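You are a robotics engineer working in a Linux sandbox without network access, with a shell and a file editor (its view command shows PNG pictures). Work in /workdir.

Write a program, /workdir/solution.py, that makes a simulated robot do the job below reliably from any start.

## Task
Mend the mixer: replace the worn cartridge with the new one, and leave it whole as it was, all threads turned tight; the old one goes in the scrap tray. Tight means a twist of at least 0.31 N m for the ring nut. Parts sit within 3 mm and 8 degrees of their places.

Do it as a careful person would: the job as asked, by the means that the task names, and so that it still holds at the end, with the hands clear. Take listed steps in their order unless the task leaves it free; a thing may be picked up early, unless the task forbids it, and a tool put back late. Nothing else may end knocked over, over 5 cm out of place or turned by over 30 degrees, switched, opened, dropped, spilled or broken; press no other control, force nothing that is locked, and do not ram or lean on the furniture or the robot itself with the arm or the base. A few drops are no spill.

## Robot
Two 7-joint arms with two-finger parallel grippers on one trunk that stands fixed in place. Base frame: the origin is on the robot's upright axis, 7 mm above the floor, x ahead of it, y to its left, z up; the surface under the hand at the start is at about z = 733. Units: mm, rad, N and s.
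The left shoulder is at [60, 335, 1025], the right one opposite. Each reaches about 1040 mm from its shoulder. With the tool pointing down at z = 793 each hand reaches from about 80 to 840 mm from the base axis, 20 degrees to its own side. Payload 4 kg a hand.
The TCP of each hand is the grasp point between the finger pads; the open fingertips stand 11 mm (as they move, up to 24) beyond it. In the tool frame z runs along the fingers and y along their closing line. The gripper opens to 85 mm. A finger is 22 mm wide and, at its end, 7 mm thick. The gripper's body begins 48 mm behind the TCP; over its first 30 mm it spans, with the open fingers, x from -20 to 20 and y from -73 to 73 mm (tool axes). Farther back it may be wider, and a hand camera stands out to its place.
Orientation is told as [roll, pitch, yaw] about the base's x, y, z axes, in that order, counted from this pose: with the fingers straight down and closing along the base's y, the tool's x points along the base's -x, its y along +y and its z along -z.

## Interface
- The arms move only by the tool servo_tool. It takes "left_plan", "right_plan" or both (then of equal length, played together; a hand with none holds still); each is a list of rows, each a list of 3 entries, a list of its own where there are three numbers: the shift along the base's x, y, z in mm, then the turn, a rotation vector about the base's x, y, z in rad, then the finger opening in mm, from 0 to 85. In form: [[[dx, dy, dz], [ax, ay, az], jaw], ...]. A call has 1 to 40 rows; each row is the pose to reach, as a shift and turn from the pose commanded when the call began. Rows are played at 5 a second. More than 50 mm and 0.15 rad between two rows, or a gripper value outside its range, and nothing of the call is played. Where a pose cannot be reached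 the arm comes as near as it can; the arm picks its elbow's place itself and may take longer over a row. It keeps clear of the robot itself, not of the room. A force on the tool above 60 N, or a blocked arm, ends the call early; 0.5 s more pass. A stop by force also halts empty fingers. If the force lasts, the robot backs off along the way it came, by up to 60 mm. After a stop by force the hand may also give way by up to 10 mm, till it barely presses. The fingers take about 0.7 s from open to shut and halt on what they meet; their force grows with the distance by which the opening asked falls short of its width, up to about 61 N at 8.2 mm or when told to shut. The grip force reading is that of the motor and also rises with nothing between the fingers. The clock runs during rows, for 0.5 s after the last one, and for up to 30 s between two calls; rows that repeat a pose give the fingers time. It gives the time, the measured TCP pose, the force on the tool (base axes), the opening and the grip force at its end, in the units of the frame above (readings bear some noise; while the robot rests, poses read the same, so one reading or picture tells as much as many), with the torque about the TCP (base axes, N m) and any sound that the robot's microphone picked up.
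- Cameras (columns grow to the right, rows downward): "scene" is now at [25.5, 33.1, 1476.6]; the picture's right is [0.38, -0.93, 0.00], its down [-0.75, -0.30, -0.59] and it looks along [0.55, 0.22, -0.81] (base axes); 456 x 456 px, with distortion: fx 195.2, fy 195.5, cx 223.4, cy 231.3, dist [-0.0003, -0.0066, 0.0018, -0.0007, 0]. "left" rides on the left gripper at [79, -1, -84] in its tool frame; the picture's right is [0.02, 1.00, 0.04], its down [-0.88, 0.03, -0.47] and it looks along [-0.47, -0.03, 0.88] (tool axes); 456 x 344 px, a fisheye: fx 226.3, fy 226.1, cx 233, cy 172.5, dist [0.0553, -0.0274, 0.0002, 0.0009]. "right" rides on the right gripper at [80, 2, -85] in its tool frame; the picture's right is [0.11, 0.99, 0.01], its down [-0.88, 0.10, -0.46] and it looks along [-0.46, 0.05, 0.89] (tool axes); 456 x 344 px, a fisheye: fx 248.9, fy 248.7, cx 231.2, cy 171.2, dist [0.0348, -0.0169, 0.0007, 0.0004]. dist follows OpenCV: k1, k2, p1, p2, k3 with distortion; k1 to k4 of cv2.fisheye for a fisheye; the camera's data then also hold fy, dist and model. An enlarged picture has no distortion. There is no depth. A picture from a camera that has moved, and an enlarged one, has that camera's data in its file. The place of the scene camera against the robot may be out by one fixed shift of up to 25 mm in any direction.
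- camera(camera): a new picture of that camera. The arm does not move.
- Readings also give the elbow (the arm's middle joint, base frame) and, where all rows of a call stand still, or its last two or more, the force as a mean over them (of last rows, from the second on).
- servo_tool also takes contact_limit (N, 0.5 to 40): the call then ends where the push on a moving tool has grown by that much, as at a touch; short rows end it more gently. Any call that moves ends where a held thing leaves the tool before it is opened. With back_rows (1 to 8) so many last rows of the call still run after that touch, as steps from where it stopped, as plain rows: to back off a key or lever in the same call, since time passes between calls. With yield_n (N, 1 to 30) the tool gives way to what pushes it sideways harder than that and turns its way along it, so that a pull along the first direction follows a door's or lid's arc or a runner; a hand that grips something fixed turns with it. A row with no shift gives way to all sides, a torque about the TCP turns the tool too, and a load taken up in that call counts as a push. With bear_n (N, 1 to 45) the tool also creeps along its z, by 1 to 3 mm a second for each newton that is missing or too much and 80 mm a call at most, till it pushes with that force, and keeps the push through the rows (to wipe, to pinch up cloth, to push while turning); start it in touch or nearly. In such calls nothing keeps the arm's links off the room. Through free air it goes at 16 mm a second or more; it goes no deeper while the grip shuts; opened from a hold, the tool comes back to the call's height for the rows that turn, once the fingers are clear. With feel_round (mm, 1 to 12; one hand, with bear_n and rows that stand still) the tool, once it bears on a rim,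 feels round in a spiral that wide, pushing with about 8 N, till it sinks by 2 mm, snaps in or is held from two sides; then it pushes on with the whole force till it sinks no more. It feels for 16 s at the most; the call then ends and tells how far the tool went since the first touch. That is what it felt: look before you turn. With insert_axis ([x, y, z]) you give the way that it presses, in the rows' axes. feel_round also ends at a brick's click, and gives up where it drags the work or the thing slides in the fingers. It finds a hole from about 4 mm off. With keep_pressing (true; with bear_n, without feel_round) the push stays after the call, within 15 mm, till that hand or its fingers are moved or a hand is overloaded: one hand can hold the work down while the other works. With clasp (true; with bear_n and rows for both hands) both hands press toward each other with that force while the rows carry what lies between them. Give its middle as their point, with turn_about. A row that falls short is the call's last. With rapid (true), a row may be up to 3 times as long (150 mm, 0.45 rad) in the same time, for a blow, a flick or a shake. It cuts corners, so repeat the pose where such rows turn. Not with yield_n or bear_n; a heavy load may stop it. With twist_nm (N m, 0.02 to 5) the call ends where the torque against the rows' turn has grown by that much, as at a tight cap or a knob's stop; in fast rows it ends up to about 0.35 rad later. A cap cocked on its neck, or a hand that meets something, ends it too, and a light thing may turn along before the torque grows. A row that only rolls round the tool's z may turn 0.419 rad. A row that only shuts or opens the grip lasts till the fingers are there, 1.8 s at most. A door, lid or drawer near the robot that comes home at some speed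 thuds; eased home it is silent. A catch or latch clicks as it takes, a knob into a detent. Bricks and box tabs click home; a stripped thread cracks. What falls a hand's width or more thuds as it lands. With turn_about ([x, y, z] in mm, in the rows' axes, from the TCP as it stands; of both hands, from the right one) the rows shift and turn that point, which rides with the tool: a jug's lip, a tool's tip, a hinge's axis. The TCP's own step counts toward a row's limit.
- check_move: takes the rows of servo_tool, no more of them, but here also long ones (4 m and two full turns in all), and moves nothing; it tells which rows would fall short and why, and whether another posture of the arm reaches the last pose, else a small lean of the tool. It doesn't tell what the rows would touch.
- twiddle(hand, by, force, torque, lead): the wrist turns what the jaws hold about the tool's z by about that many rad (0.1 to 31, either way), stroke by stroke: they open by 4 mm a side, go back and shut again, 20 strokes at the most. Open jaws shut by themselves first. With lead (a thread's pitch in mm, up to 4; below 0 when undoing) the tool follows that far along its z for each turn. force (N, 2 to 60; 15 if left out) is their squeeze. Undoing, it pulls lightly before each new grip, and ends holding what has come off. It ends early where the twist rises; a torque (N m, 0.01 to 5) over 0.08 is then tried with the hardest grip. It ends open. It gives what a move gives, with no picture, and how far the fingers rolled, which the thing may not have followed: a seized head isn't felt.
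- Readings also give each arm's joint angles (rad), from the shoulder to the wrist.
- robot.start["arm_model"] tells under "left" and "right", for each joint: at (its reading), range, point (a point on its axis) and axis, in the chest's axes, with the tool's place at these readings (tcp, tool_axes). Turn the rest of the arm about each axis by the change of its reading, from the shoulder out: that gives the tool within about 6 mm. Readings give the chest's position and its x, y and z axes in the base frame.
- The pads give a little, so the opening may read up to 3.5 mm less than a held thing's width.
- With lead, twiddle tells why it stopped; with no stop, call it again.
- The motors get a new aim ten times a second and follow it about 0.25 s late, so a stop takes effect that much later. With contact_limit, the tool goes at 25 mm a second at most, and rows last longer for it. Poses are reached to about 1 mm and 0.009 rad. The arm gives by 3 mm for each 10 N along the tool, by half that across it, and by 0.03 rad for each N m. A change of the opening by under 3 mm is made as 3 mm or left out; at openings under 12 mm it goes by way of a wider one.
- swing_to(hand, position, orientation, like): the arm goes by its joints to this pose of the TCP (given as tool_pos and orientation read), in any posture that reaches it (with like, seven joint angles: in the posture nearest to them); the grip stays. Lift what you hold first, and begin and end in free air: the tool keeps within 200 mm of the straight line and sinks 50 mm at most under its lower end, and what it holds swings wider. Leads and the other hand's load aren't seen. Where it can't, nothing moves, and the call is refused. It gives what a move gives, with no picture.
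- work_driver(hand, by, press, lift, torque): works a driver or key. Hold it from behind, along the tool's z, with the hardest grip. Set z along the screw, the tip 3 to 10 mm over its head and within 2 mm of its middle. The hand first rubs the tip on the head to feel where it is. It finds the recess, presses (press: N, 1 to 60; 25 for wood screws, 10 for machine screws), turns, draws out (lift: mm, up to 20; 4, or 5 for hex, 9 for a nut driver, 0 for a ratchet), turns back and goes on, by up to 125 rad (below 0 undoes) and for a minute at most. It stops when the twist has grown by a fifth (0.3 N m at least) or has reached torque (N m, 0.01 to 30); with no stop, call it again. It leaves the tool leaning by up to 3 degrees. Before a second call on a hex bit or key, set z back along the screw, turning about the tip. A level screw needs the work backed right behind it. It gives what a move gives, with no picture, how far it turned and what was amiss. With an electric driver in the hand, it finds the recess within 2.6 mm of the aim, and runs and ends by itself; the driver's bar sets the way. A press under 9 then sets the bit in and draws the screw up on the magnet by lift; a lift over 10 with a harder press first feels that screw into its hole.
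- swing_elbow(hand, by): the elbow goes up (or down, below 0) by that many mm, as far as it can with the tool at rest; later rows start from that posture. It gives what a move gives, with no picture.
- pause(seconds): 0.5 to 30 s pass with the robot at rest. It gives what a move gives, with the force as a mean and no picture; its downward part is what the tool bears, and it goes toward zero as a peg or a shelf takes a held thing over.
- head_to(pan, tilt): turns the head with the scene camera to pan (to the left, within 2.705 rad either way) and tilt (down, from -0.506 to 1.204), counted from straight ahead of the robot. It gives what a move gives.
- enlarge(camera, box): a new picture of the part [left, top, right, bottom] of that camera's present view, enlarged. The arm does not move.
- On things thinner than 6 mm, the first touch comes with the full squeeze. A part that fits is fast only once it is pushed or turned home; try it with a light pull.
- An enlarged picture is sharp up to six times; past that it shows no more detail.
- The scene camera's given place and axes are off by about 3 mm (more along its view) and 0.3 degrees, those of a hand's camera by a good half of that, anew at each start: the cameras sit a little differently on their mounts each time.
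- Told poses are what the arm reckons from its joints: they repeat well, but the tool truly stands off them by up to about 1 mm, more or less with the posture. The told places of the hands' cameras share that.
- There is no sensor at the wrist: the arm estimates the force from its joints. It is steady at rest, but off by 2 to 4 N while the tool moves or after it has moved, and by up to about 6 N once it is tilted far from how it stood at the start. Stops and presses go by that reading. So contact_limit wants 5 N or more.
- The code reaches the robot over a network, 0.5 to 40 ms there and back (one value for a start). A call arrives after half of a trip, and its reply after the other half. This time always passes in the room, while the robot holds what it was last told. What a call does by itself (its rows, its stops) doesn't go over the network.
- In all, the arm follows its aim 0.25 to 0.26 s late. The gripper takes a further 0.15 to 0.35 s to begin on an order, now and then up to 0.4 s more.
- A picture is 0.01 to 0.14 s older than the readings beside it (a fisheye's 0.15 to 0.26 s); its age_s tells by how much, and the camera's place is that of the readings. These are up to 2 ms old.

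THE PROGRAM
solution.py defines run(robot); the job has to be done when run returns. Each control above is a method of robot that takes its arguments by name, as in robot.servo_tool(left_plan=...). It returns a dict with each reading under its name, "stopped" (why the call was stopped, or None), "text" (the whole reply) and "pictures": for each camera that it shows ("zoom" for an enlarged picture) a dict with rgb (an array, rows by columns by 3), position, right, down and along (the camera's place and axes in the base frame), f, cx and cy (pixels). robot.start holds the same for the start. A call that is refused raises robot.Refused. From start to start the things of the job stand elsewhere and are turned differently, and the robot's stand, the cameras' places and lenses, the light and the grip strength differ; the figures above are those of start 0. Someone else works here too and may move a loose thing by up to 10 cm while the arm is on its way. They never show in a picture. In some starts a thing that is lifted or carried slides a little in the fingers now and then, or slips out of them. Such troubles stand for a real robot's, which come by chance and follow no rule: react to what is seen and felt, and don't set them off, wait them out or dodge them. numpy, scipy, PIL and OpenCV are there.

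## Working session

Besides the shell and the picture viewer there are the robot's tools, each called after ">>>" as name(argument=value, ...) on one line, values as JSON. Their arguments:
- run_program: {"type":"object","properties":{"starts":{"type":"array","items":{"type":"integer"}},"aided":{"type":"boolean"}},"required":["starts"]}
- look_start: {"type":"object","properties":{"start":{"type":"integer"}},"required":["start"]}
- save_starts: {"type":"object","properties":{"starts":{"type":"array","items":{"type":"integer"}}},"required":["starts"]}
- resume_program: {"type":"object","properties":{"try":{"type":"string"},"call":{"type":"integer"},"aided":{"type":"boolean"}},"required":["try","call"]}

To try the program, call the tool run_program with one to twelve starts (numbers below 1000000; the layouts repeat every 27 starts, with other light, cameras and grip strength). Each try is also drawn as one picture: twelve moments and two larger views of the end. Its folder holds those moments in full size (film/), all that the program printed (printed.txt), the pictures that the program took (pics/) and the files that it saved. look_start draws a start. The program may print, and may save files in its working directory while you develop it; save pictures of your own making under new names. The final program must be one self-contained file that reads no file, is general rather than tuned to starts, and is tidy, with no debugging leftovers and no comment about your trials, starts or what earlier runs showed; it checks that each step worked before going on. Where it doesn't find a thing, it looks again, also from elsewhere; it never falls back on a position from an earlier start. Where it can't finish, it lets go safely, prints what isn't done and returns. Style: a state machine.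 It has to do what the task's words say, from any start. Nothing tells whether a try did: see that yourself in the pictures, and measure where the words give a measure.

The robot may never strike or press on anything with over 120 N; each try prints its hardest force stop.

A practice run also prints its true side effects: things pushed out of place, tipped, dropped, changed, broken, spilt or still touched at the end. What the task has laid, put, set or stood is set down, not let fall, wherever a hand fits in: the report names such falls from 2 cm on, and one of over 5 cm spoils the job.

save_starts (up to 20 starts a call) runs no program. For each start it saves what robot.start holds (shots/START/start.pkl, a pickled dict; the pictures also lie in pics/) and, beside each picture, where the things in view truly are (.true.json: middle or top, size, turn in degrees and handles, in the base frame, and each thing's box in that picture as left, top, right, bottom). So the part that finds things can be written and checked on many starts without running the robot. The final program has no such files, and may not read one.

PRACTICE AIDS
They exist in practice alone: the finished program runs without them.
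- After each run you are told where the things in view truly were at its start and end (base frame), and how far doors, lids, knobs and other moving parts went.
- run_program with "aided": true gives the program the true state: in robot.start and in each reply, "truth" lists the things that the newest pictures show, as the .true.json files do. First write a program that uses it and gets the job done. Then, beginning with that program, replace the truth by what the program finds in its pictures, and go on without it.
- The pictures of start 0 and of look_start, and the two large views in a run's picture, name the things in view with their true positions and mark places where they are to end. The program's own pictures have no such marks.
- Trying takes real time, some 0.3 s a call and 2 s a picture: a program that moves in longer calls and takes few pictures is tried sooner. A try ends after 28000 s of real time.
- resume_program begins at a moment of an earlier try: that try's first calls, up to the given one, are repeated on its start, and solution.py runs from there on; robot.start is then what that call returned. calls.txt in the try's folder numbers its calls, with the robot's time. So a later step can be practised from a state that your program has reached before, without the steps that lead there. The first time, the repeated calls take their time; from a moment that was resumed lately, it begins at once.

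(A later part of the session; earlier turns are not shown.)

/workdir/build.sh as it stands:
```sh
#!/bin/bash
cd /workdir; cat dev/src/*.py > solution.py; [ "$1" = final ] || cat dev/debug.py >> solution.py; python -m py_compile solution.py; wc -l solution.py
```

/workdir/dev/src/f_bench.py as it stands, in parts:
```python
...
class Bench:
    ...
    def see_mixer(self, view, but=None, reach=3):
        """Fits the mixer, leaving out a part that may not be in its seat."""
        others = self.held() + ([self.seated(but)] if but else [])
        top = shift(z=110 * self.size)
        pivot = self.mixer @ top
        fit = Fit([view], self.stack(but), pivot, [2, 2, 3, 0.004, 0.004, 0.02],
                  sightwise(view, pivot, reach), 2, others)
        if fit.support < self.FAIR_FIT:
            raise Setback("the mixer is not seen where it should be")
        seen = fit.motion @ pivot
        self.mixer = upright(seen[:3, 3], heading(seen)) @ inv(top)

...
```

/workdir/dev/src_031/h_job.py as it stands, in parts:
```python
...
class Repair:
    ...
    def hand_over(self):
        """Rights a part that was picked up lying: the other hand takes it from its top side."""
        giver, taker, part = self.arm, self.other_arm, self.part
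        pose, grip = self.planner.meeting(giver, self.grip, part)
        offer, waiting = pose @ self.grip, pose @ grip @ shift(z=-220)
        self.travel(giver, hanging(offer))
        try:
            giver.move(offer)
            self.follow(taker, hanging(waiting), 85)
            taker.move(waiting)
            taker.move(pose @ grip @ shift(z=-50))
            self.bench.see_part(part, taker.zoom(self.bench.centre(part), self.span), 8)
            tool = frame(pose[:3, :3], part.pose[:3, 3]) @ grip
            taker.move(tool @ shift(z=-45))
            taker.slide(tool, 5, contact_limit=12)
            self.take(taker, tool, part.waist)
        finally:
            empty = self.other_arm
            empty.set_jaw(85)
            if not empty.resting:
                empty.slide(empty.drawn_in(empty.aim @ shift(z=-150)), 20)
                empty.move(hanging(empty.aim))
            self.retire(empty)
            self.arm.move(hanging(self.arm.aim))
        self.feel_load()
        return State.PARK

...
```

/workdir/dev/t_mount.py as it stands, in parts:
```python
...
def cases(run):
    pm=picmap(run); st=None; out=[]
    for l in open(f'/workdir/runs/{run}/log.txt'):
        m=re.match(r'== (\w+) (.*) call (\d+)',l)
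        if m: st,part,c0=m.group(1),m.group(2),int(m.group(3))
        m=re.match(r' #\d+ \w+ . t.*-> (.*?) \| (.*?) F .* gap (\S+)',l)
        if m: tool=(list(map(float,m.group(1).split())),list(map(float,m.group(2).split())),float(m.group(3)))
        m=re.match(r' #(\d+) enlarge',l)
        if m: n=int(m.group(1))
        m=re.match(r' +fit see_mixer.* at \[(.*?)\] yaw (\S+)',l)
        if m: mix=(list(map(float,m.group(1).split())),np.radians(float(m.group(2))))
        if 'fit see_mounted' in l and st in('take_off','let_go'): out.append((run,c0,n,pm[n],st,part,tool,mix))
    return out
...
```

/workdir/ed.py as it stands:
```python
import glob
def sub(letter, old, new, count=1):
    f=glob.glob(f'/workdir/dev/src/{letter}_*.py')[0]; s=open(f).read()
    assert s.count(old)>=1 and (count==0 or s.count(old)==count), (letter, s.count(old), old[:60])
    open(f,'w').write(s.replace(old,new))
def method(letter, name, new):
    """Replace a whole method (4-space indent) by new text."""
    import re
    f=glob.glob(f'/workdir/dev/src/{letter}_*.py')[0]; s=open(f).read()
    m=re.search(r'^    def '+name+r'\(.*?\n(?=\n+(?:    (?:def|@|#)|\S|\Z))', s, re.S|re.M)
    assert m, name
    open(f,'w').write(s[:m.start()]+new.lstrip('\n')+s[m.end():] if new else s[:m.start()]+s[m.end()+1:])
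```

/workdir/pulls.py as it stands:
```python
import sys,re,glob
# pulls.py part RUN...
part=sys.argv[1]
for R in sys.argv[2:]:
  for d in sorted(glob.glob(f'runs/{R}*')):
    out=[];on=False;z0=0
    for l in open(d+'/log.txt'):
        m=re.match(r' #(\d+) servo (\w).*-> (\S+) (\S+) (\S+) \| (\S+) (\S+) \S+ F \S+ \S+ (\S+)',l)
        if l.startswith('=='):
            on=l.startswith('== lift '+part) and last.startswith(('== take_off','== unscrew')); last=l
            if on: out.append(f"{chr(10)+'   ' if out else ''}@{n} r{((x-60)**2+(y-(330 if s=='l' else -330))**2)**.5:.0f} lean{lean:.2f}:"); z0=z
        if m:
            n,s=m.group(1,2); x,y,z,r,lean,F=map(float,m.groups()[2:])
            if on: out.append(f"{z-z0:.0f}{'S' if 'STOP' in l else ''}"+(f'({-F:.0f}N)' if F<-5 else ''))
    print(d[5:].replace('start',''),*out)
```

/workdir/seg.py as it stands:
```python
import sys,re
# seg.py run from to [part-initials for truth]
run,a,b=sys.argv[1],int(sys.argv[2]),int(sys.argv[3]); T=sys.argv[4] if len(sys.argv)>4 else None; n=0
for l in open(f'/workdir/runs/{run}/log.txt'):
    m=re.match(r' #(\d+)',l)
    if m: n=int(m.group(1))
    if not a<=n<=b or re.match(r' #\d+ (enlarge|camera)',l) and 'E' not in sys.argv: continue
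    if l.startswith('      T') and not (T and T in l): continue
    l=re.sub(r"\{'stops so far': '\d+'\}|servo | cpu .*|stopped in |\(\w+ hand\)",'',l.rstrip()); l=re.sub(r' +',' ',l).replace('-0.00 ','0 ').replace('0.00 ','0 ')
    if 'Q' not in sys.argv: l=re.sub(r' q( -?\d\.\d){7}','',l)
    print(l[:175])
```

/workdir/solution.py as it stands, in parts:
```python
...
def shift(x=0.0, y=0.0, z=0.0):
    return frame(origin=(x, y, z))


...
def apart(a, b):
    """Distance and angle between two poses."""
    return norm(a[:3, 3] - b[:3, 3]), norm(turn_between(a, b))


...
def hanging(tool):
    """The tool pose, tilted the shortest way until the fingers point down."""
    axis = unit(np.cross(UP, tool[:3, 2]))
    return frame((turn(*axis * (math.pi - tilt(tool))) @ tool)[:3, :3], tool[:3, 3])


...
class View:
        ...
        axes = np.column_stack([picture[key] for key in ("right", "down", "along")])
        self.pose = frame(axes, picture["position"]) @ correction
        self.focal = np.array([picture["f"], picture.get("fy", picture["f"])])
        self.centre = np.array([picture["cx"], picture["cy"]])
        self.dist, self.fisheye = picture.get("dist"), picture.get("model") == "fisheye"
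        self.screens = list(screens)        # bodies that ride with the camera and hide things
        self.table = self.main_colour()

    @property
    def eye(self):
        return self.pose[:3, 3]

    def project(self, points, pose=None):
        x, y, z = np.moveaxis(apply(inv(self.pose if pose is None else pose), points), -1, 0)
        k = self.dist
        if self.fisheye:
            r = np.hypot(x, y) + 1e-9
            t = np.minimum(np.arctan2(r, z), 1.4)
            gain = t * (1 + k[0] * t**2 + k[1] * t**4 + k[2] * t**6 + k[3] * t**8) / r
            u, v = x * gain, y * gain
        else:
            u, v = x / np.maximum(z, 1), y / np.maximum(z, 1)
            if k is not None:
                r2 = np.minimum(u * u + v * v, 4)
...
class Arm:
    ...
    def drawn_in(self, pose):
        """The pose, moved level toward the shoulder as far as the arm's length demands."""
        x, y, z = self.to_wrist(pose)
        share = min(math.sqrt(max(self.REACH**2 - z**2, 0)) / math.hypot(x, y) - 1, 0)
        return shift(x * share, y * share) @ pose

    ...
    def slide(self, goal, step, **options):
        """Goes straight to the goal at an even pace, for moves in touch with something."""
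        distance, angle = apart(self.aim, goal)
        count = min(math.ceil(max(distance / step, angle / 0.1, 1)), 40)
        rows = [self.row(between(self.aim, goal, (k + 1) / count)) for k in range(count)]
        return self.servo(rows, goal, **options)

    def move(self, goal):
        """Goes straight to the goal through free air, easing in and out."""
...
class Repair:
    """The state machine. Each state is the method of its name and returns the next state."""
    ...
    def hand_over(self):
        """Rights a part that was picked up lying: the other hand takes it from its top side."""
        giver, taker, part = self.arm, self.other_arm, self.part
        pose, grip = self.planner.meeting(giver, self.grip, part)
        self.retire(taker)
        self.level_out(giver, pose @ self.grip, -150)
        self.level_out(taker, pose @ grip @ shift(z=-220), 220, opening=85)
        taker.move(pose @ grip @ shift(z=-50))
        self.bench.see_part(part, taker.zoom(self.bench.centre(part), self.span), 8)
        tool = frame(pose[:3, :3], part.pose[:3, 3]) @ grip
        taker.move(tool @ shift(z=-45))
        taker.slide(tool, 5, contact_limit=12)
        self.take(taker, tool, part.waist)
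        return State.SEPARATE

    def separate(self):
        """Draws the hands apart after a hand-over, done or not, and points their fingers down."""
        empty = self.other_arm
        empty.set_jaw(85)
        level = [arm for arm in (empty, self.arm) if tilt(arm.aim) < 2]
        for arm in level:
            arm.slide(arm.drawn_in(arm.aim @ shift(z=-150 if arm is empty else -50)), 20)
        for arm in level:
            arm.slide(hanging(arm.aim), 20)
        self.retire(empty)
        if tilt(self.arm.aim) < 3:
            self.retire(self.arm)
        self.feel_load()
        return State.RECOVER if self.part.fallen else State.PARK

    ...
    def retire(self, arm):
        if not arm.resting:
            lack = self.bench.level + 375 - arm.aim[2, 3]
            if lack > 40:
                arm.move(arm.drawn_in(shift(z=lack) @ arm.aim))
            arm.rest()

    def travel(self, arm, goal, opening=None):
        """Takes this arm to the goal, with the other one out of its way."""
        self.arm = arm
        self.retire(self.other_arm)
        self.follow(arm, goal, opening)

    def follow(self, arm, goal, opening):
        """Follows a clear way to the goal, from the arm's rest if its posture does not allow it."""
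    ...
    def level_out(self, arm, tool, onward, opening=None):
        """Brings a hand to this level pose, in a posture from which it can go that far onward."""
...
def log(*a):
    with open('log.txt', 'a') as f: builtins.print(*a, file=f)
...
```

```bash
cd /workdir && cat > /tmp/e4.py <<'EOF'
import sys; sys.path.insert(0,'/workdir')
from ed import *
method('h','level_out','')
sub('h','''        self.retire(taker)
        self.level_out(giver, pose @ self.grip, -150)
        self.level_out(taker, pose @ grip @ shift(z=-220), 220, opening=85)
''','''        offer, waiting = pose @ self.grip, pose @ grip @ shift(z=-220)
        self.travel(giver, hanging(offer))
        if giver.elbow_inward > 0.2:            # the wrist would meet its end stops
            self.retire(giver)
            self.travel(giver, hanging(offer))
        giver.move(offer)
        self.follow(taker, hanging(waiting), 85)
        taker.move(waiting)
''')
sub('h','''            arm.slide(arm.drawn_in(arm.aim @ shift(z=-150 if arm is empty else -50)), 20)
''','''            distance, _ = apart(empty.aim, self.arm.aim)
            arm.slide(arm.aim @ shift(z=min(distance - 200, 0)), 20)
''')
sub('e','''    @property
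    def contorted(self):
        return (abs(self.joints[4]) > 1.7 or self.joints[5] < 0.1
''','''    @property
    def elbow_inward(self):
        return self.joints[2]

    @property
    def contorted(self):
        return (self.elbow_inward > 0.9 or abs(self.joints[4]) > 1.7 or self.joints[5] < 0.1
''')
EOF
python /tmp/e4.py && ./build.sh; cat dev/drop.py >> solution.py; cat >> solution.py <<'EOF'
SEED=3; WHICH='lever ring cover nut cartridge'; DIST=(0,200)
_n2 = Repair.__init__
def _n3(s, r):
    _n2(s, r)
    if int(r.start['pictures']['left']['f'] * 10) % 3 == 0: s.bench.dome.tug = 39; s.bench.lever.tug = 23; s.bench.ring.tug = 23; log('TUGS')
Repair.__init__ = _n3
EOF
```

```text
2136 solution.py
```

>>> run_program(starts=[135,142,144,145,146,147,148,163,164,165,166,167], aided=true)

```text
start 135: the program ran to its end; ended at 1322 s after 639 calls; force stops 0; side effects: pressed on tap bench with the arm or base; picture: runs/035_start135/film.png
truly, at the start (base frame, mm): new cartridge middle [726.0, 388.0, 769.0], turned -31.0 degrees; mixer lever middle [646.0, 460.0, 868.0], turned -84.0 degrees; dome cover middle [649.0, 429.0, 840.0], turned -84.0 degrees; scrap tray top [511.0, 220.0, 737.0], turned -85.0 degrees
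truly, at the end (base frame, mm): new cartridge middle [650.0, 427.0, 841.0], turned -84.0 degrees; stop ring middle [542.0, 359.0, 737.0], turned -129.0 degrees; mixer lever middle [433.0, 16.0, 748.0], turned -31.0 degrees; ring nut middle [440.0, -140.0, 740.0], turned -155.0 degrees; dome cover middle [500.0, 439.0, 743.0], turned -84.0 degrees; worn cartridge middle [560.0, 320.0, 749.0], turned -52.0 degrees; scrap tray top [486.0, 196.0, 737.0], turned -85.0 degrees
mended

start 142: the program ran to its end; ended at 1215 s after 615 calls; force stops 0; side effects: none; picture: runs/035_start142/film.png
truly, at the start (base frame, mm): new cartridge middle [544.0, -267.0, 783.0], turned -64.0 degrees; mixer lever middle [666.0, -293.0, 884.0], turned -84.0 degrees; dome cover middle [669.0, -324.0, 855.0], turned -84.0 degrees; scrap tray top [633.0, -523.0, 749.0], turned -65.0 degrees; scrap tray middle [633.0, -523.0, 759.0], turned -65.0 degrees
truly, at the end (base frame, mm): new cartridge middle [540.0, -269.0, 783.0], turned -64.0 degrees; stop ring middle [521.0, -401.0, 750.0], turned -89.0 degrees; mixer lever middle [434.0, -18.0, 761.0], turned 31.0 degrees; ring nut middle [460.0, -180.0, 753.0], turned -17.0 degrees; dome cover middle [541.0, -41.0, 756.0], turned -17.0 degrees; worn cartridge middle [669.0, -326.0, 872.0], turned -83.0 degrees; scrap tray top [638.0, -526.0, 749.0], turned -63.0 degrees; scrap tray middle [638.0, -526.0, 759.0], turned -63.0 degrees
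Not done: putting the worn cartridge in the scrap

start 144: the program ran to its end; ended at 1360 s after 673 calls; force stops 0; side effects: none; picture: runs/035_start144/film.png
truly, at the start (base frame, mm): new cartridge middle [475.0, 128.0, 776.0], turned -49.0 degrees; mixer lever middle [627.0, 143.0, 874.0], turned -92.0 degrees; dome cover middle [626.0, 112.0, 846.0], turned -92.0 degrees; scrap tray top [529.0, -93.0, 744.0], turned -111.0 degrees; scrap tray middle [529.0, -93.0, 754.0], turned -111.0 degrees
truly, at the end (base frame, mm): new cartridge middle [626.0, 111.0, 848.0], turned -92.0 degrees; stop ring middle [316.0, 355.0, 745.0], turned 72.0 degrees; mixer lever middle [408.0, 36.0, 756.0], turned -150.0 degrees; ring nut middle [301.0, -20.0, 747.0], turned -39.0 degrees; dome cover middle [483.0, 557.0, 751.0], turned 140.0 degrees; worn cartridge middle [533.0, -101.0, 761.0], turned -148.0 degrees; scrap tray top [530.0, -93.0, 744.0], turned -111.0 degrees
mended

start 145: the program ran to its end; ended at 1666 s after 796 calls; force stops 0; side effects: none; picture: runs/035_start145/film.png
truly, at the start (base frame, mm): new cartridge middle [604.0, 321.0, 779.0], turned 75.0 degrees; mixer lever middle [686.0, 381.0, 879.0], turned -93.0 degrees; dome cover middle [684.0, 350.0, 850.0], turned -93.0 degrees; scrap tray top [722.0, 160.0, 746.0], turned -125.0 degrees
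truly, at the end (base frame, mm): new cartridge middle [684.0, 348.0, 852.0], turned -94.0 degrees; stop ring middle [561.0, 440.0, 747.0], turned -93.0 degrees; mixer lever middle [623.0, 272.0, 758.0], turned 122.0 degrees; ring nut middle [539.0, 240.0, 749.0], turned 156.0 degrees; dome cover middle [460.0, 0.0, 753.0], turned -43.0 degrees; worn cartridge middle [725.0, 151.0, 762.0], turned 6.0 degrees; scrap tray top [722.0, 160.0, 746.0], turned -125.0 degrees
mended

start 146: the program ran to its end; ended at 1433 s after 706 calls; force stops 0; side effects: none; picture: runs/035_start146/film.png
truly, at the start (base frame, mm): new cartridge middle [624.0, 5.0, 776.0], turned 127.0 degrees; mixer lever middle [636.0, 112.0, 874.0], turned -94.0 degrees; dome cover middle [633.0, 82.0, 846.0], turned -94.0 degrees; scrap tray top [481.0, -77.0, 745.0], turned 80.0 degrees; scrap tray middle [481.0, -77.0, 755.0], turned 80.0 degrees
truly, at the end (base frame, mm): new cartridge middle [633.0, 80.0, 848.0], turned -94.0 degrees; stop ring middle [541.0, 220.0, 745.0], turned -92.0 degrees; mixer lever middle [394.0, 76.0, 756.0], turned 59.0 degrees; ring nut middle [382.0, 82.0, 777.0], turned -17.0 degrees; dome cover middle [719.0, 109.0, 751.0], turned -106.0 degrees; worn cartridge middle [482.0, -82.0, 762.0], turned -19.0 degrees; scrap tray top [478.0, -91.0, 745.0], turned 72.0 degrees
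mended

start 147: the program ran to its end; ended at 1381 s after 701 calls; force stops 0; side effects: none; picture: runs/035_start147/film.png
truly, at the start (base frame, mm): new cartridge middle [659.0, 69.0, 768.0], turned -136.0 degrees; mixer lever middle [694.0, 225.0, 864.0], turned -88.0 degrees; dome cover middle [695.0, 195.0, 837.0], turned -88.0 degrees; scrap tray top [708.0, -160.0, 737.0], turned -53.0 degrees
truly, at the end (base frame, mm): new cartridge middle [696.0, 194.0, 838.0], turned -88.0 degrees; stop ring middle [581.0, 241.0, 737.0], turned -154.0 degrees; mixer lever middle [433.0, 15.0, 748.0], turned -30.0 degrees; ring nut middle [563.0, 141.0, 740.0], turned -168.0 degrees; dome cover middle [460.0, 120.0, 743.0], turned -68.0 degrees; worn cartridge middle [708.0, -169.0, 753.0], turned -13.0 degrees; scrap tray top [708.0, -160.0, 737.0], turned -53.0 degrees
mended

start 148: the program ran to its end; ended at 581 s after 309 calls; force stops 0; side effects: none; picture: runs/035_start148/film.png
truly, at the start (base frame, mm): new cartridge middle [637.0, 19.0, 765.0], turned -86.0 degrees; mixer lever middle [631.0, 169.0, 861.0], turned -96.0 degrees; dome cover middle [628.0, 139.0, 834.0], turned -96.0 degrees; scrap tray top [698.0, -135.0, 734.0], turned -119.0 degrees; scrap tray middle [698.0, -135.0, 744.0], turned -119.0 degrees
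truly, at the end (base frame, mm): 
Not done: putting the dome cover on the table (now

start 163: the program ran to its end; ended at 1814 s after 955 calls; force stops 0; side effects: mixer nut on the floor; picture: runs/035_start163/film.png
truly, at the start (base frame, mm): new cartridge middle [731.0, 19.0, 783.0], turned -36.0 degrees; mixer lever middle [691.0, 154.0, 880.0], turned -87.0 degrees; dome cover middle [692.0, 124.0, 852.0], turned -87.0 degrees; scrap tray top [699.0, -256.0, 752.0], turned -137.0 degrees
truly, at the end (base frame, mm): new cartridge middle [693.0, 123.0, 853.0], turned -87.0 degrees; stop ring middle [540.0, 139.0, 752.0], turned 170.0 degrees; mixer lever middle [483.0, 199.0, 763.0], turned -140.0 degrees; dome cover middle [580.0, 59.0, 758.0], turned -105.0 degrees; worn cartridge middle [701.0, -256.0, 787.0], turned -76.0 degrees; scrap tray top [699.0, -256.0, 752.0], turned -137.0 degrees
mended

start 164: the program ran to its end; ended at 1121 s after 581 calls; force stops 0; side effects: none; picture: runs/035_start164/film.png
truly, at the start (base frame, mm): new cartridge middle [595.0, 191.0, 784.0], turned -109.0 degrees; mixer lever middle [694.0, 291.0, 884.0], turned -91.0 degrees; dome cover middle [694.0, 260.0, 856.0], turned -91.0 degrees; scrap tray top [695.0, -48.0, 752.0], turned -85.0 degrees; scrap tray middle [695.0, -48.0, 762.0], turned -85.0 degrees
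truly, at the end (base frame, mm): 
mended

start 165: the program ran to its end; ended at 1352 s after 656 calls; force stops 0; side effects: mixer worn was dropped, not set down; picture: runs/035_start165/film.png
truly, at the start (base frame, mm): new cartridge middle [571.0, -33.0, 778.0], turned 13.0 degrees; mixer lever middle [701.0, 96.0, 874.0], turned -96.0 degrees; dome cover middle [698.0, 66.0, 847.0], turned -96.0 degrees; scrap tray top [581.0, -167.0, 747.0], turned -170.0 degrees
truly, at the end (base frame, mm): new cartridge middle [698.0, 65.0, 848.0], turned -96.0 degrees; stop ring middle [461.0, 200.0, 748.0], turned 38.0 degrees; mixer lever middle [485.0, 18.0, 758.0], turned -146.0 degrees; ring nut middle [380.0, -39.0, 750.0], turned -95.0 degrees; dome cover middle [400.0, 80.0, 754.0], turned 95.0 degrees; worn cartridge middle [610.0, -115.0, 770.0], turned -116.0 degrees; scrap tray top [585.0, -165.0, 747.0], turned -172.0 degrees
mended

start 166: the program ran to its end; ended at 1638 s after 765 calls; force stops 0; side effects: mixer worn was dropped, not set down; picture: runs/035_start166/film.png
truly, at the start (base frame, mm): new cartridge middle [698.0, 134.0, 779.0], turned 69.0 degrees; mixer lever middle [600.0, 260.0, 874.0], turned -91.0 degrees; dome cover middle [600.0, 230.0, 847.0], turned -91.0 degrees; scrap tray top [642.0, 12.0, 748.0], turned -172.0 degrees
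truly, at the end (base frame, mm): 
Not done: putting the worn cartridge in the scrap

start 167: the program ran to its end; ended at 1267 s after 617 calls; force stops 0; side effects: mixer worn was dropped, not set down; picture: runs/035_start167/film.png
truly, at the start (base frame, mm): new cartridge middle [501.0, 117.0, 770.0], turned -125.0 degrees; mixer lever middle [638.0, 78.0, 867.0], turned -95.0 degrees; dome cover middle [635.0, 48.0, 839.0], turned -95.0 degrees; scrap tray top [511.0, -147.0, 739.0], turned 48.0 degrees; scrap tray middle [511.0, -147.0, 749.0], turned 48.0 degrees
truly, at the end (base frame, mm): new cartridge middle [635.0, 46.0, 841.0], turned -95.0 degrees; stop ring middle [421.0, 119.0, 739.0], turned -125.0 degrees; mixer lever middle [393.0, 34.0, 750.0], turned -28.0 degrees; ring nut middle [540.0, 220.0, 741.0], turned -48.0 degrees; dome cover middle [361.0, -60.0, 745.0], turned 117.0 degrees; worn cartridge middle [612.0, -112.0, 750.0], turned -121.0 degrees; scrap tray top [511.0, -147.0, 739.0], turned 48.0 degrees
mended
```

```bash
cd /workdir && grep -l TUGS runs/035*/log.txt; python story.py 035 | sed 's/stopped in row [0-9]* (\(left\|right\) hand): //g; s/ is not seen//g' | cut -c1-520
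```

```text
runs/035_start145/log.txt
runs/035_start148/log.txt
035_start135 
  DROP lever(615,260,748, 180) insp@56(615,260,748, 180) HAND@77 
  DROP stop ring(576,349,737, 180) insp@130(576,349,737, 180) [INSPECT: ~ from close by@130] insp@145(576,349,737, 180) 
  DROP dome cover(524,441,743, 0) insp@203(524,441,743, 0) 
  DROP ring nut(719,200,740, 180) insp@289(719,200,740, 180) HAND@309 
  DROP worn cartridge(637,417,875, 0) insp@377(637,417,875, 0) [SCRAP: held thing left tool;@399] insp@410(560,320,749, 90) [PICK_UP: no hand gets at ~@419] insp@426(560,320,749, 90) " insp@443(560,320,749, 90) " insp@461(560,320,749, 90) " insp@476(560,320,749, 90) " insp@492(560,320,749, 90) " insp@509(560,320,749, 90) " [LOST: LOST@517] 
  DROP new cartridge(788,419,749, 90) insp@549(788,419,749, 90) HAND@572
035_start142 
  DROP lever(524,-590,761, 180) insp@53(524,-590,761, 180) HAND@75 
  DROP stop ring(522,-400,750, 0) insp@130(522,-400,750, 0) 
  DROP dome cover(706,-173,756, 180) insp@193(706,-173,756, 180) HAND@216 
  DROP ring nut(553,-189,769, 90) insp@310(553,-189,769, 90) HAND@335 [LIFT: ~ sits too tight for this grip@370] " [TAKE_OFF: fingers miss ~@440] " " " [LIFT: ~ sits too tight for this grip@476] " " [LOST: LOST@611]
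035_start144 
  DROP lever(404,207,756, 180) insp@55(404,207,756, 180) HAND@77 
  DROP stop ring(515,191,745, 0) insp@131(515,191,745, 0) 
  DROP dome cover(483,557,751, 180) insp@193(483,557,751, 180) [INSPECT: ~ from close by@193] insp@212(483,557,751, 180) " insp@238(483,557,751, 180) " insp@255(483,557,751, 180) " insp@292(483,557,751, 180) " insp@315(483,557,751, 180) " insp@344(483,557,751, 180) [INSPECT: arm cannot follow way@344] insp@367(483,557,751, 180) [INSPECT: ~ from close by@367] [LOST: LOST@377] 
  DROP ring nut(524,200,747, 180) insp@429(524,200,747, 180) HAND@451 
  DROP worn cartridge(705,-26,757, 90) insp@516(705,-26,757, 90) 
  DROP new cartridge(464,196,758, 90) insp@583(464,196,758, 90) HAND@604
035_start145 
  DROP lever(638,277,767, 120) insp@64(638,277,767, 120) [PICK_UP: no hand gets at ~@72] insp@79(638,277,767, 120) [INSPECT: ~ from close by@79] insp@105(638,277,767, 120) [PICK_UP: no hand gets at ~@116] insp@126(638,277,767, 120) [PICK_UP: ~ where it should be@136] insp@152(638,277,767, 120) [INSPECT: ~ from close by@152] insp@169(638,277,767, 120) " insp@193(638,277,767, 120) " insp@221(638,277,767, 120) " [LOST: LOST@230] 
  DROP stop ring(569,420,747, 0) insp@254(569,420,747, 0) 
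  DROP dome cover(501,344,753, 180) insp@310(501,344,753, 180) HAND@332 
  DROP ring nut(541,240,749, 0) insp@413(541,240,749, 0) [LIFT: ~ sits too tight for this grip@451] 
  DROP worn cartridge(813,282,758, 90) insp@532(813,281,758, 90) [SCRAP: arm cannot follow way@555] insp@579(727,151,762, 90) [PICK_UP: ~ where it should be@618] insp@636(596,265,779, 0) 
  DROP new cartridge(581,214,759, 90) insp@669(581,214,759, 90) HAND@692 insp@744(429,-135,779, 0)
035_start146 
  DROP lever(554,-56,762, 6) insp@69(554,-56,762, 6) [INSPECT: ~ from close by@69] insp@89(554,-56,762, 6) 
  DROP stop ring(547,185,745, 0) insp@145(547,185,745, 0) 
  DROP dome cover(650,135,821, 0) insp@206(650,135,821, 0) [INSPECT: ~ from close by@206] insp@226(650,135,821, 0) " insp@246(650,135,821, 0) " insp@264(650,135,821, 0) " insp@283(650,135,821, 0) " insp@298(650,135,821, 0) " insp@325(650,135,821, 0) " insp@349(650,135,821, 0) [PICK_UP: ~ where it should be@357] [LOST: LOST@363] 
  DROP ring nut(646,165,818, 180) insp@422(646,165,818, 180) HAND@445 [PARK: hand fell short of its goal@466] " " " " " " " [LOST: LOST@509] 
  DROP worn cartridge(566,32,758, 90) insp@541(566,32,758, 90) 
  DROP new cartridge(697,-73,756, 90) insp@612(697,-73,756, 90) HAND@638
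035_start147 
  DROP lever(601,19,748, 180) insp@54(601,19,748, 180) [INSPECT: ~ from close by@54] insp@75(601,19,748, 180) " insp@92(601,19,748, 180) " insp@109(601,19,748, 180) HAND@132 
  DROP stop ring(615,242,737, 0) insp@185(615,242,737, 0) 
  DROP dome cover(590,72,743, 180) insp@242(590,72,743, 180) HAND@264 
  DROP ring nut(649,144,744, 13) insp@356(649,144,744, 13) 
  DROP worn cartridge(785,104,748, 90) insp@428(785,104,748, 90) [SCRAP: arm was blocked (hand@451] insp@485(708,-170,753, 90) [SCRAP: arm cannot follow way@508] insp@539(707,-169,753, 90) 
  DROP new cartridge(651,128,752, 87) insp@610(651,128,752, 87) HAND@633
035_start148 
  DROP lever(439,245,745, 0) insp@58(439,245,745, 0) 
  DROP stop ring(572,132,739, 159) insp@110(572,132,739, 159) 
  DROP dome cover(628,139,834, 0) insp@166(628,139,834, 0) insp@198(628,139,834, 0) [INSPECT: ~ from close by@198] insp@215(628,139,834, 0) [INSPECT: arm cannot follow way@215] insp@228(628,139,834, 0) [INSPECT: ~ from close by@228] insp@244(628,139,834, 0) " insp@259(628,139,834, 0) [INSPECT: arm cannot follow way@259] insp@275(628,139,834, 0) [INSPECT: ~ from close by@275] insp@292(628,139,834, 0) [PICK_UP: ~ where it should be@301] [LOST: LOST@307]
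035_start163 
  DROP lever(615,-114,768, 90) insp@54(615,-114,768, 90) HAND@78 
  DROP stop ring(551,173,752, 180) insp@131(551,173,752, 180) 
  DROP dome cover(583,81,758, 0) insp@205(583,81,758, 0) 
  DROP ring nut(360,1374,122, 83) [FIND: ~ is not found@286] " " " " " " " [LOST: LOST@756] 
  DROP worn cartridge(696,7,783, 0) insp@792(696,7,783, 0) 
  DROP new cartridge(709,-4,763, 90) insp@862(709,-4,763, 90) HAND@887
035_start164 
  DROP lever(661,114,763, 180) insp@55(661,114,763, 180) HAND@77 
  DROP stop ring(680,267,925, 0) insp@134(680,267,925, 0) 
  DROP dome cover(694,260,856, 0) insp@201(694,260,856, 0) [PICK_UP: no hand gets at ~@211] insp@219(694,260,856, 0) 
  DROP ring nut(694,260,853, 0) insp@311(694,260,853, 0) HAND@335 
  DROP worn cartridge(694,258,857, 0) insp@400(694,258,857, 0) [PICK_UP: ~ where it should be@440] insp@457(571,103,784, 0) [FIT: held thing left tool; c@479] insp@490(571,103,784, 0) HAND@513
035_start165 
  DROP lever(662,-16,758, 180) insp@56(662,-16,758, 180) HAND@81 
  DROP stop ring(450,191,748, 0) insp@152(450,191,748, 0) 
  DROP dome cover(579,120,914, 1) insp@205(579,120,914, 1) HAND@227 
  DROP ring nut(680,75,913, 0) insp@318(680,75,913, 0) HAND@340 
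  DROP worn cartridge(610,-115,770, 79) insp@408(610,-115,770, 79) [PICK_UP: no hand gets at ~@416] insp@423(610,-115,770, 79) " insp@439(610,-115,770, 79) " insp@456(610,-115,770, 79) " insp@472(610,-115,770, 79) " insp@487(610,-115,770, 79) " insp@511(610,-115,770, 79) " insp@528(610,-115,770, 79) " [LOST: LOST@536] 
  DROP new cartridge(588,86,759, 90) insp@565(588,86,759, 90) HAND@587
035_start166 [PARK: held thing left tool; @41] insp@51(516,189,759, 180) HAND@73 insp@103(508,147,759, 0) [INSPECT: ~ from close by@103] insp@119(508,147,759, 0) " insp@144(508,147,759, 0) " insp@168(508,147,759, 0) [INSPECT: arm cannot follow way@168] insp@177(508,147,759, 0) [INSPECT: ~ from close by@177] insp@199(508,147,759, 0) " insp@225(508,147,759, 0) [INSPECT: arm cannot follow way@225] [LOST: LOST@235] 
  DROP stop ring(467,220,748, 180) insp@261(467,220,748, 180) 
  DROP dome cover(600,230,847, 0) insp@316(600,230,847, 0) 
  DROP ring nut(600,230,845, 0) insp@408(600,230,845, 0) [PICK_UP: fingers meet something over ~@417] insp@433(600,230,845, 0) HAND@456 [HAND_OVER: held thing left @456] insp@471(600,230,845, 0) [INSPECT: ~ from close by@471] insp@488(600,230,845, 0) HAND@509 insp@520(600,230,845, 0) HAND@542 [LIFT: ~ sits too tight for this grip@578] 
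  DROP worn cartridge(600,229,848, 0) insp@655(600,229,848, 0) [PICK_UP: no hand gets at ~@664] insp@671(600,229,848, 0) " insp@689(600,229,848, 0) " insp@707(600,229,848, 0) " insp@722(600,229,848, 0) " insp@738(600,229,848, 0) " insp@755(600,229,848, 0) " [LOST: LOST@763]
035_start167 
  DROP lever(561,40,750, 180) insp@55(561,40,750, 180) HAND@79 
  DROP stop ring(527,31,739, 0) insp@130(527,31,739, 0) 
  DROP dome cover(566,209,745, 180) insp@186(566,209,745, 180) HAND@208 
  DROP ring nut(516,199,741, 0) insp@295(516,199,741, 0) 
  DROP worn cartridge(612,-112,750, 90) insp@361(612,-112,750, 90) [PICK_UP: no hand gets at ~@372] insp@379(612,-112,750, 90) " insp@397(612,-112,750, 90) " insp@416(612,-112,750, 90) " insp@434(612,-112,750, 90) " insp@451(612,-112,750, 90) " insp@469(612,-112,750, 90) " insp@488(612,-112,750, 90) " [LOST: LOST@498] 
  DROP new cartridge(478,131,751, 90) insp@527(478,131,751, 90) HAND@550
```

View /workdir/runs/035_start148/film.png

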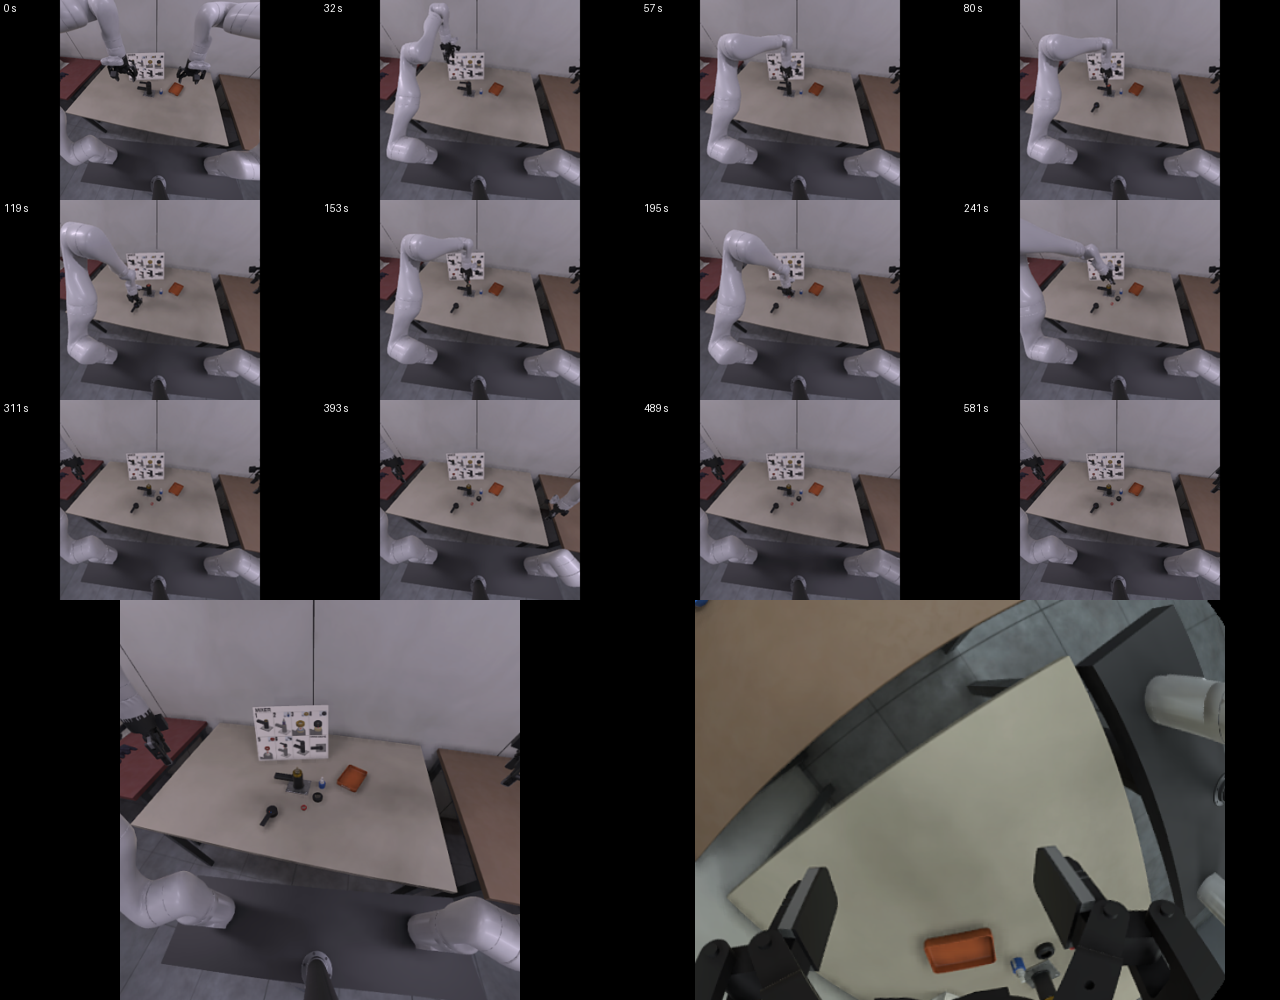

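```bash
cd /workdir && python pulls.py worn 035_start142 035_start145 035_start166 | cut -c1-330; python pulls.py dome 035_start145 035_start148;  python pulls.py lever 035_start145 035_start148; for r in 144 147 148 166 135 146; do echo $r; grep "stance 2" runs/035_start$r/log.txt | awk '{printf "%s ", $4} END {print ""}'; done
```

```text
035_142 @370 r607 lean-0.15: 0S 0(6N) 0(13N) 0(19N) 0(22N) 0(24N) 0(23N) 0(23N) 0(23N) 1(21N) 1(24N) 1 1 1(9N) 1(13N) 1(19N) 1(21N) 1(22N) 1(21N) 1(22N) 1(22N) 1(22N) 1 
   @406 r600 lean0.60: 0S 0(6N) 0(14N) 0(20N) 0(23N) 0(27N) 0(31N) 1(31N) 1(32N) 1(31N) 1(32N) 1(7N) 1(8N) 1(13N) 1(18N) 1(22N) 1(30N) 1(34N) 1(37N) 1(37N) 2(37N) 2(39N) 3(40N) 3(10N) 
   @476 r596 lean0.90: 0S 0(10N) 0(17N) 0(21N) 0(25N) 0(30N) 0(33N) 1(32N) 1(32N) 1(32N) 1(34N) 1(33N) 1(8N) 1(14N) 1(18N) 2(22N) 2(28N) 2(33N) 2(36N) 2(37N) 2(37N) 2(36N) 2(38N) 2(36N) 4(8N) 
   @522 r594 lean0.90: 0S 0(8N) 0(15N) 0(20N) 0(24N) 1(28N) 1(31N) 1(32N) 1(31N) 1(31N) 1(30N) 1(31N) 1(7N) 1(6N) 1(11N) 2(16N) 2(21N) 2(25N) 2(30N) 2(32N) 2(36N) 2(37N) 2(38N) 2(38N) 4(10N) 
   @572 r595 lean0.90: 0S 0(9N) 0(15N) 0(20N) 0(24N) 0(26N) 1(30N) 1(32N) 1(33N) 1(33N) 1(34N) 1(34N) 1(7N) 1(11N) 1(15N) 1(20N) 2(24N) 2(30N) 2(33N) 2(36N) 2(36N) 2(38N) 2(39N) 3(38N) 4(10N)
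035_145 @451 r621 lean0.30: 0S 0(6N) 0(14N) 0(18N) 0(23N) 0(27N) 0(26N) 0(27N) 0(27N) 0(26N) 0(28N) 1 1 1(8N) 1(12N) 1(18N) 1(22N) 1(23N) 1(23N) 1(24N) 2(24N) 1(24N) 2 
   @486 r612 lean0.75: 0S 0(9N) 0(17N) 0(23N) 0(28N) 0(34N) 2(37N) 2(37N) 2(41N) 3(43N) 4(43N) 4(45N) 5(45N) 5(9N) 5(14N) 5(20N) 5(24N) 5(28N) 5(33N) 6(36N) 7(38N) 9(39N) 27(6N) 35 35 46
035_166 @578 r549 lean0.00: 0S 0(7N) 0(14N) 0(18N) 0(24N) 0(27N) 0(27N) 0(27N) 0(26N) 0(27N) 0(27N) 1 1 1(11N) 1(16N) 1(21N) 1(26N) 2(29N) 2(29N) 2(30N) 2(34N) 4(34N) 4(34N) 4(8N) 
   @614 r546 lean0.29: 0S 0 0(9N) 0(14N) 0(21N) 0(25N) 0(28N) 0(29N) 1(29N) 1(28N) 1(28N) 1 1 1(10N) 1(16N) 1(20N) 2(26N) 3(33N) 5(33N) 9(32N) 10(33N) 32 34 34 46
035_145 @293 r618 lean0.60: 55 55
035_148 @150 r594 lean0.45: 56 55
035_145 @38 r623 lean0.15: 0S 4 7 9 11 16 19 22 22 41
035_148 @39 r599 lean0.00: 41 40
144
0.65 0.77 0.26 0.34 0.25 -0.01 0.25 0.29 0.03 0.65 0.74 0.64 
147
0.23 0.20 0.11 0.65 0.83 0.72 0.80 0.64 0.58 0.56 0.69 
148
0.71 0.80 0.65 0.23 0.27 0.12 0.17 0.55 
166
0.64 0.13 -0.17 0.20 0.14 0.17 0.81 0.66 0.63 0.67 0.12 0.68 0.64 0.53 0.54 0.54 0.53 0.54 0.53 0.52 
135
0.61 0.22 0.82 0.63 0.67 0.61 0.62 0.62 0.62 0.62 0.62 0.63 0.61 0.70 
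146
0.14 0.52 0.83 0.30 0.13 0.22 0.19 0.23 -0.05 0.24 0.46 0.65 0.61 0.62 
```

```bash
cd /workdir && python seg.py 035_start166 86 122 "T mixer lever" E | grep -v "likelier" | sed 's/F .* gap/gap/' | cut -c1-170; ls runs/035_start166/pics | sed -n '1,6p'; cat dev/picmap.py dev/cases.py | head -60
```

```text
 #86 r t157.6 2x[0.0 0.0 0.0|0 0 0.00|0] -> 459.6 0.6 894.3 | -1.569 -0.004 -3.140 gap 50.0
== separate lever call 86 t 157.6
 #87 l t159.2 2x[0.0 0.0 0.0|0 0 0.00|85] -> 459.5 33.6 893.6 | 0.010 1.557 1.592 gap 85.3
 T mixer lever [430.0, 10.0, 902.0] 1.0 91 [863.0, 940.0]
 #88 l t161.5 9x[-1.2 167.2 2.3|0 0 0.00|85] -> 457.8 201.5 895.0 | -0.016 1.555 1.566 gap 85.3
 #89 r t162.2 1x[0.0 -0.0 0.0|0 0 0.00|0] -> 459.6 0.6 894.0 | -1.569 -0.004 -3.140 gap 50.0
 #90 l t165.9 16x[0.0 0.0 0.0|1.56 0.01 -0.00|85] -> 458.2 201.1 895.5 | -0.002 0.002 1.581 gap 85.3
 #91 r t168.0 16x[0.0 0.0 0.0|-1.57 0 -0.00|0] -> 459.9 -0.3 894.6 | -0.782 0.002 3.141 gap 19.2 STOP row 9 : the held thing left the tool;
 T mixer lever [508.0, 147.0, 759.0] -22.0 0 [744.0, 774.0]
 #92 l t170.5 10x[0.0 0.0 222.8|0 0 0.00|85] -> 457.7 200.9 1119.0 | -0.004 0.004 1.581 gap 85.3
 #93 swing l t173.1 -> 444.3 538.6 1083.3 | 0.002 -0.003 1.939 gap 85.3
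 #94 r t175.6 10x[0.0 0.0 224.2|0 0 0.00|0] -> 460.1 -0.3 1118.3 | -0.782 0.002 -3.140 gap 0.0
 #95 swing r t181.2 -> 444.3 -539.3 1083.3 | 0.002 0.000 -1.941 gap 0.0
PRINT Setback in SEPARATE: the lever slipped out of the fingers
== recover lever call 95 t 181.2
 #96 r t182.1 2x[0.0 0.0 0.0|0 0 0.00|0] -> 444.3 -539.0 1083.4 | 0.002 0.000 -1.941 gap 0.0
 #97 r t183.8 2x[0.0 0.0 0.0|0 0 0.00|66] -> 444.3 -539.0 1083.5 | 0.002 0.000 -1.941 gap 65.6
== find lever call 97 t 183.8
 #98 r t184.8 2x[0.0 0.3 0.5|0 0 -0.06|85] -> 444.3 -538.2 1083.4 | 0.002 0.000 -2.000 gap 85.3
 #99 camera
 #101 r t186.4 5x[55.7 -21.4 0.2|0 0 0.02|85] -> 500.2 -559.9 1083.5 | 0.002 0.000 -1.981 gap 85.3
 #102 camera
 #103 enlarge
 stance 1 sup 0.50 footing [ 425. -537. 744.] centre [ 431. -537. 768.] tilt 90
== inspect lever call 103 t 186.4
 #105 r t198.0 18x[-39.6 -2.6 0.0|0 0 -1.53|85] -> 460.3 -562.1 1083.7 | -0.004 0.003 2.766 gap 85.3
 #106 r t202.1 18x[-39.5 -2.9 -0.0|0 0 -1.53|85] -> 421.3 -565.1 1084.0 | 0.000 -0.003 1.234 gap 85.3
 #107 r t204.9 11x[-0.2 -0.1 -246.1|0 0 -0.00|85] -> 420.4 -565.5 837.6 | 0.000 -0.003 1.234 gap 85.3
 #108 enlarge
 #110 r t208.7 16x[14.5 25.9 0.1|0 0 1.40|85] -> 435.5 -539.3 837.6 | 0.000 -0.002 2.632 gap 85.3
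 #111 r t212.4 16x[14.4 25.8 0.1|0 0 1.40|85] -> 450.2 -513.2 838.0 | -0.002 0.002 -2.250 gap 85.3
 #112 enlarge
 stance 2 sup 0.13 footing [ 431. -537. 744.] centre [ 396. -549. 763.] tilt 114
PRINT Setback in INSPECT: the lever is not seen from close by
== recover lever call 112 t 212.4
 #113 r t222.1 2x[0.0 0.0 0.0|0 0 0.00|85] -> 450.0 -513.2 838.0 | -0.002 0.002 -2.252 gap 85.3
 #114 r t223.6 5x[0.0 -0.1 40.0|0 0 0.00|85] -> 449.7 -513.0 878.2 | -0.002 0.002 -2.252 gap 85.3
== find lever call 114 t 223.6
 #116 r t225.9 9x[0.0 0.0 206.0|0 0 0.00|85] -> 449.3 -513.4 1083.7 | -0.002 0.002 -2.252 gap 85.3
 #117 r t227.4 5x[-53.6 -21.7 0.1|0 0 0.20|85] -> 396.4 -535.3 1084.2 | 0.002 0.002 -2.049 gap 85.3
 #118 camera
 #119 enlarge
 stance 1 sup 0.45 footing [-833. -730. 744.] centre [-865. -697. 768.] tilt 92
== inspect lever call 119 t 227.4
 #121 r t241.1 29x[-463.1 -4.7 0.0|0 0 -2.63|85] -> -66.6 -539.6 1084.1 | 0.003 -0.002 1.613 gap 85.3
 #122 r t247.4 29x[-463.3 -4.8 -0.0|0 0 -2.63|85] -> -530.8 -544.3 1083.6 | 0.002 0.002 -1.027 gap 85.3
000_left.json
000_left.png
000_right.json
000_right.png
000_scene.json
000_scene.png
import glob,re
def picmap(run):
    """call number -> picture file"""
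    calls=[int(m.group(1)) for l in open(f'/workdir/runs/{run}/log.txt') for m in [re.match(r' #(\d+) (enlarge|camera)',l)] if m]
    files=sorted((f for f in glob.glob(f'/workdir/runs/{run}/pics/*.png') if not f.split('/')[-1].startswith('000')),key=lambda f:int(f.split('/')[-1].split('_')[0]))
    return dict(zip(calls,files))
import sys,re; sys.path.insert(0,'/workdir/dev')
from off import *; from picmap import picmap
ATTR={'lever':'lever','stop ring':'ring','dome cover':'dome','ring nut':'nut','worn cartridge':'worn','new cartridge':'new'}
def state_at(G,run,call):
    """bench as far as the log tells it"""
    b=G['Bench'](); T={}
    for l in open(f'/workdir/runs/{run}/log.txt'):
        m=re.match(r' +fit see_mixer.* at \[(.*?)\] yaw (\S+)',l)
        if m: b.mixer=G['upright'](list(map(float,m.group(1).split())),np.radians(float(m.group(2))))
        m=re.match(r' +T scrap tray \[(.*?)\] (\S+)',l)
        if m: T=(list(map(float,m.group(1).split(','))),float(m.group(2)))
        m=re.match(r'== (\w+) (.*) call (\d+).*size (\S+) level (\S+)',l)
        if m:
            b.size,b.level=float(m.group(4)),float(m.group(5)); part=getattr(b,ATTR[m.group(2)])
            if m.group(1)=='lift': part.place=G['Place'].UNKNOWN
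            if m.group(1)=='let_go': part.place=G['Place'].MIXER
            if int(m.group(3))>=call: break
    if T: b.tray=G['Body'](G['tray_shape'](142,110),G['upright']((*T[0][:2],b.level),np.radians(T[1])))
    return b,part
def views_after(G,run,call,n):
    pm=picmap(run); return [G['View'](pic(pm[k])) for k in [k for k in pm if k>call][:n]]
def aim(view,z):
    d=view.pose[:3,:3]@np.append((view.size/2-view.centre)/view.focal,1); return view.eye+d*(z-view.eye[2])/d[2]
def views_after(G,run,call,n):
    pm=picmap(run); vs=[G['View'](pic(pm[k])) for k in [k for k in pm if k>call][:n]]
    t=np.median([G['View'](pic(f)).table for f in [f for k,f in pm.items() if 8<k<=call+9 and 'zoom' in f][:12]],0)
    for v in vs:
        if not v.fisheye: v.table=t
    return vs
```

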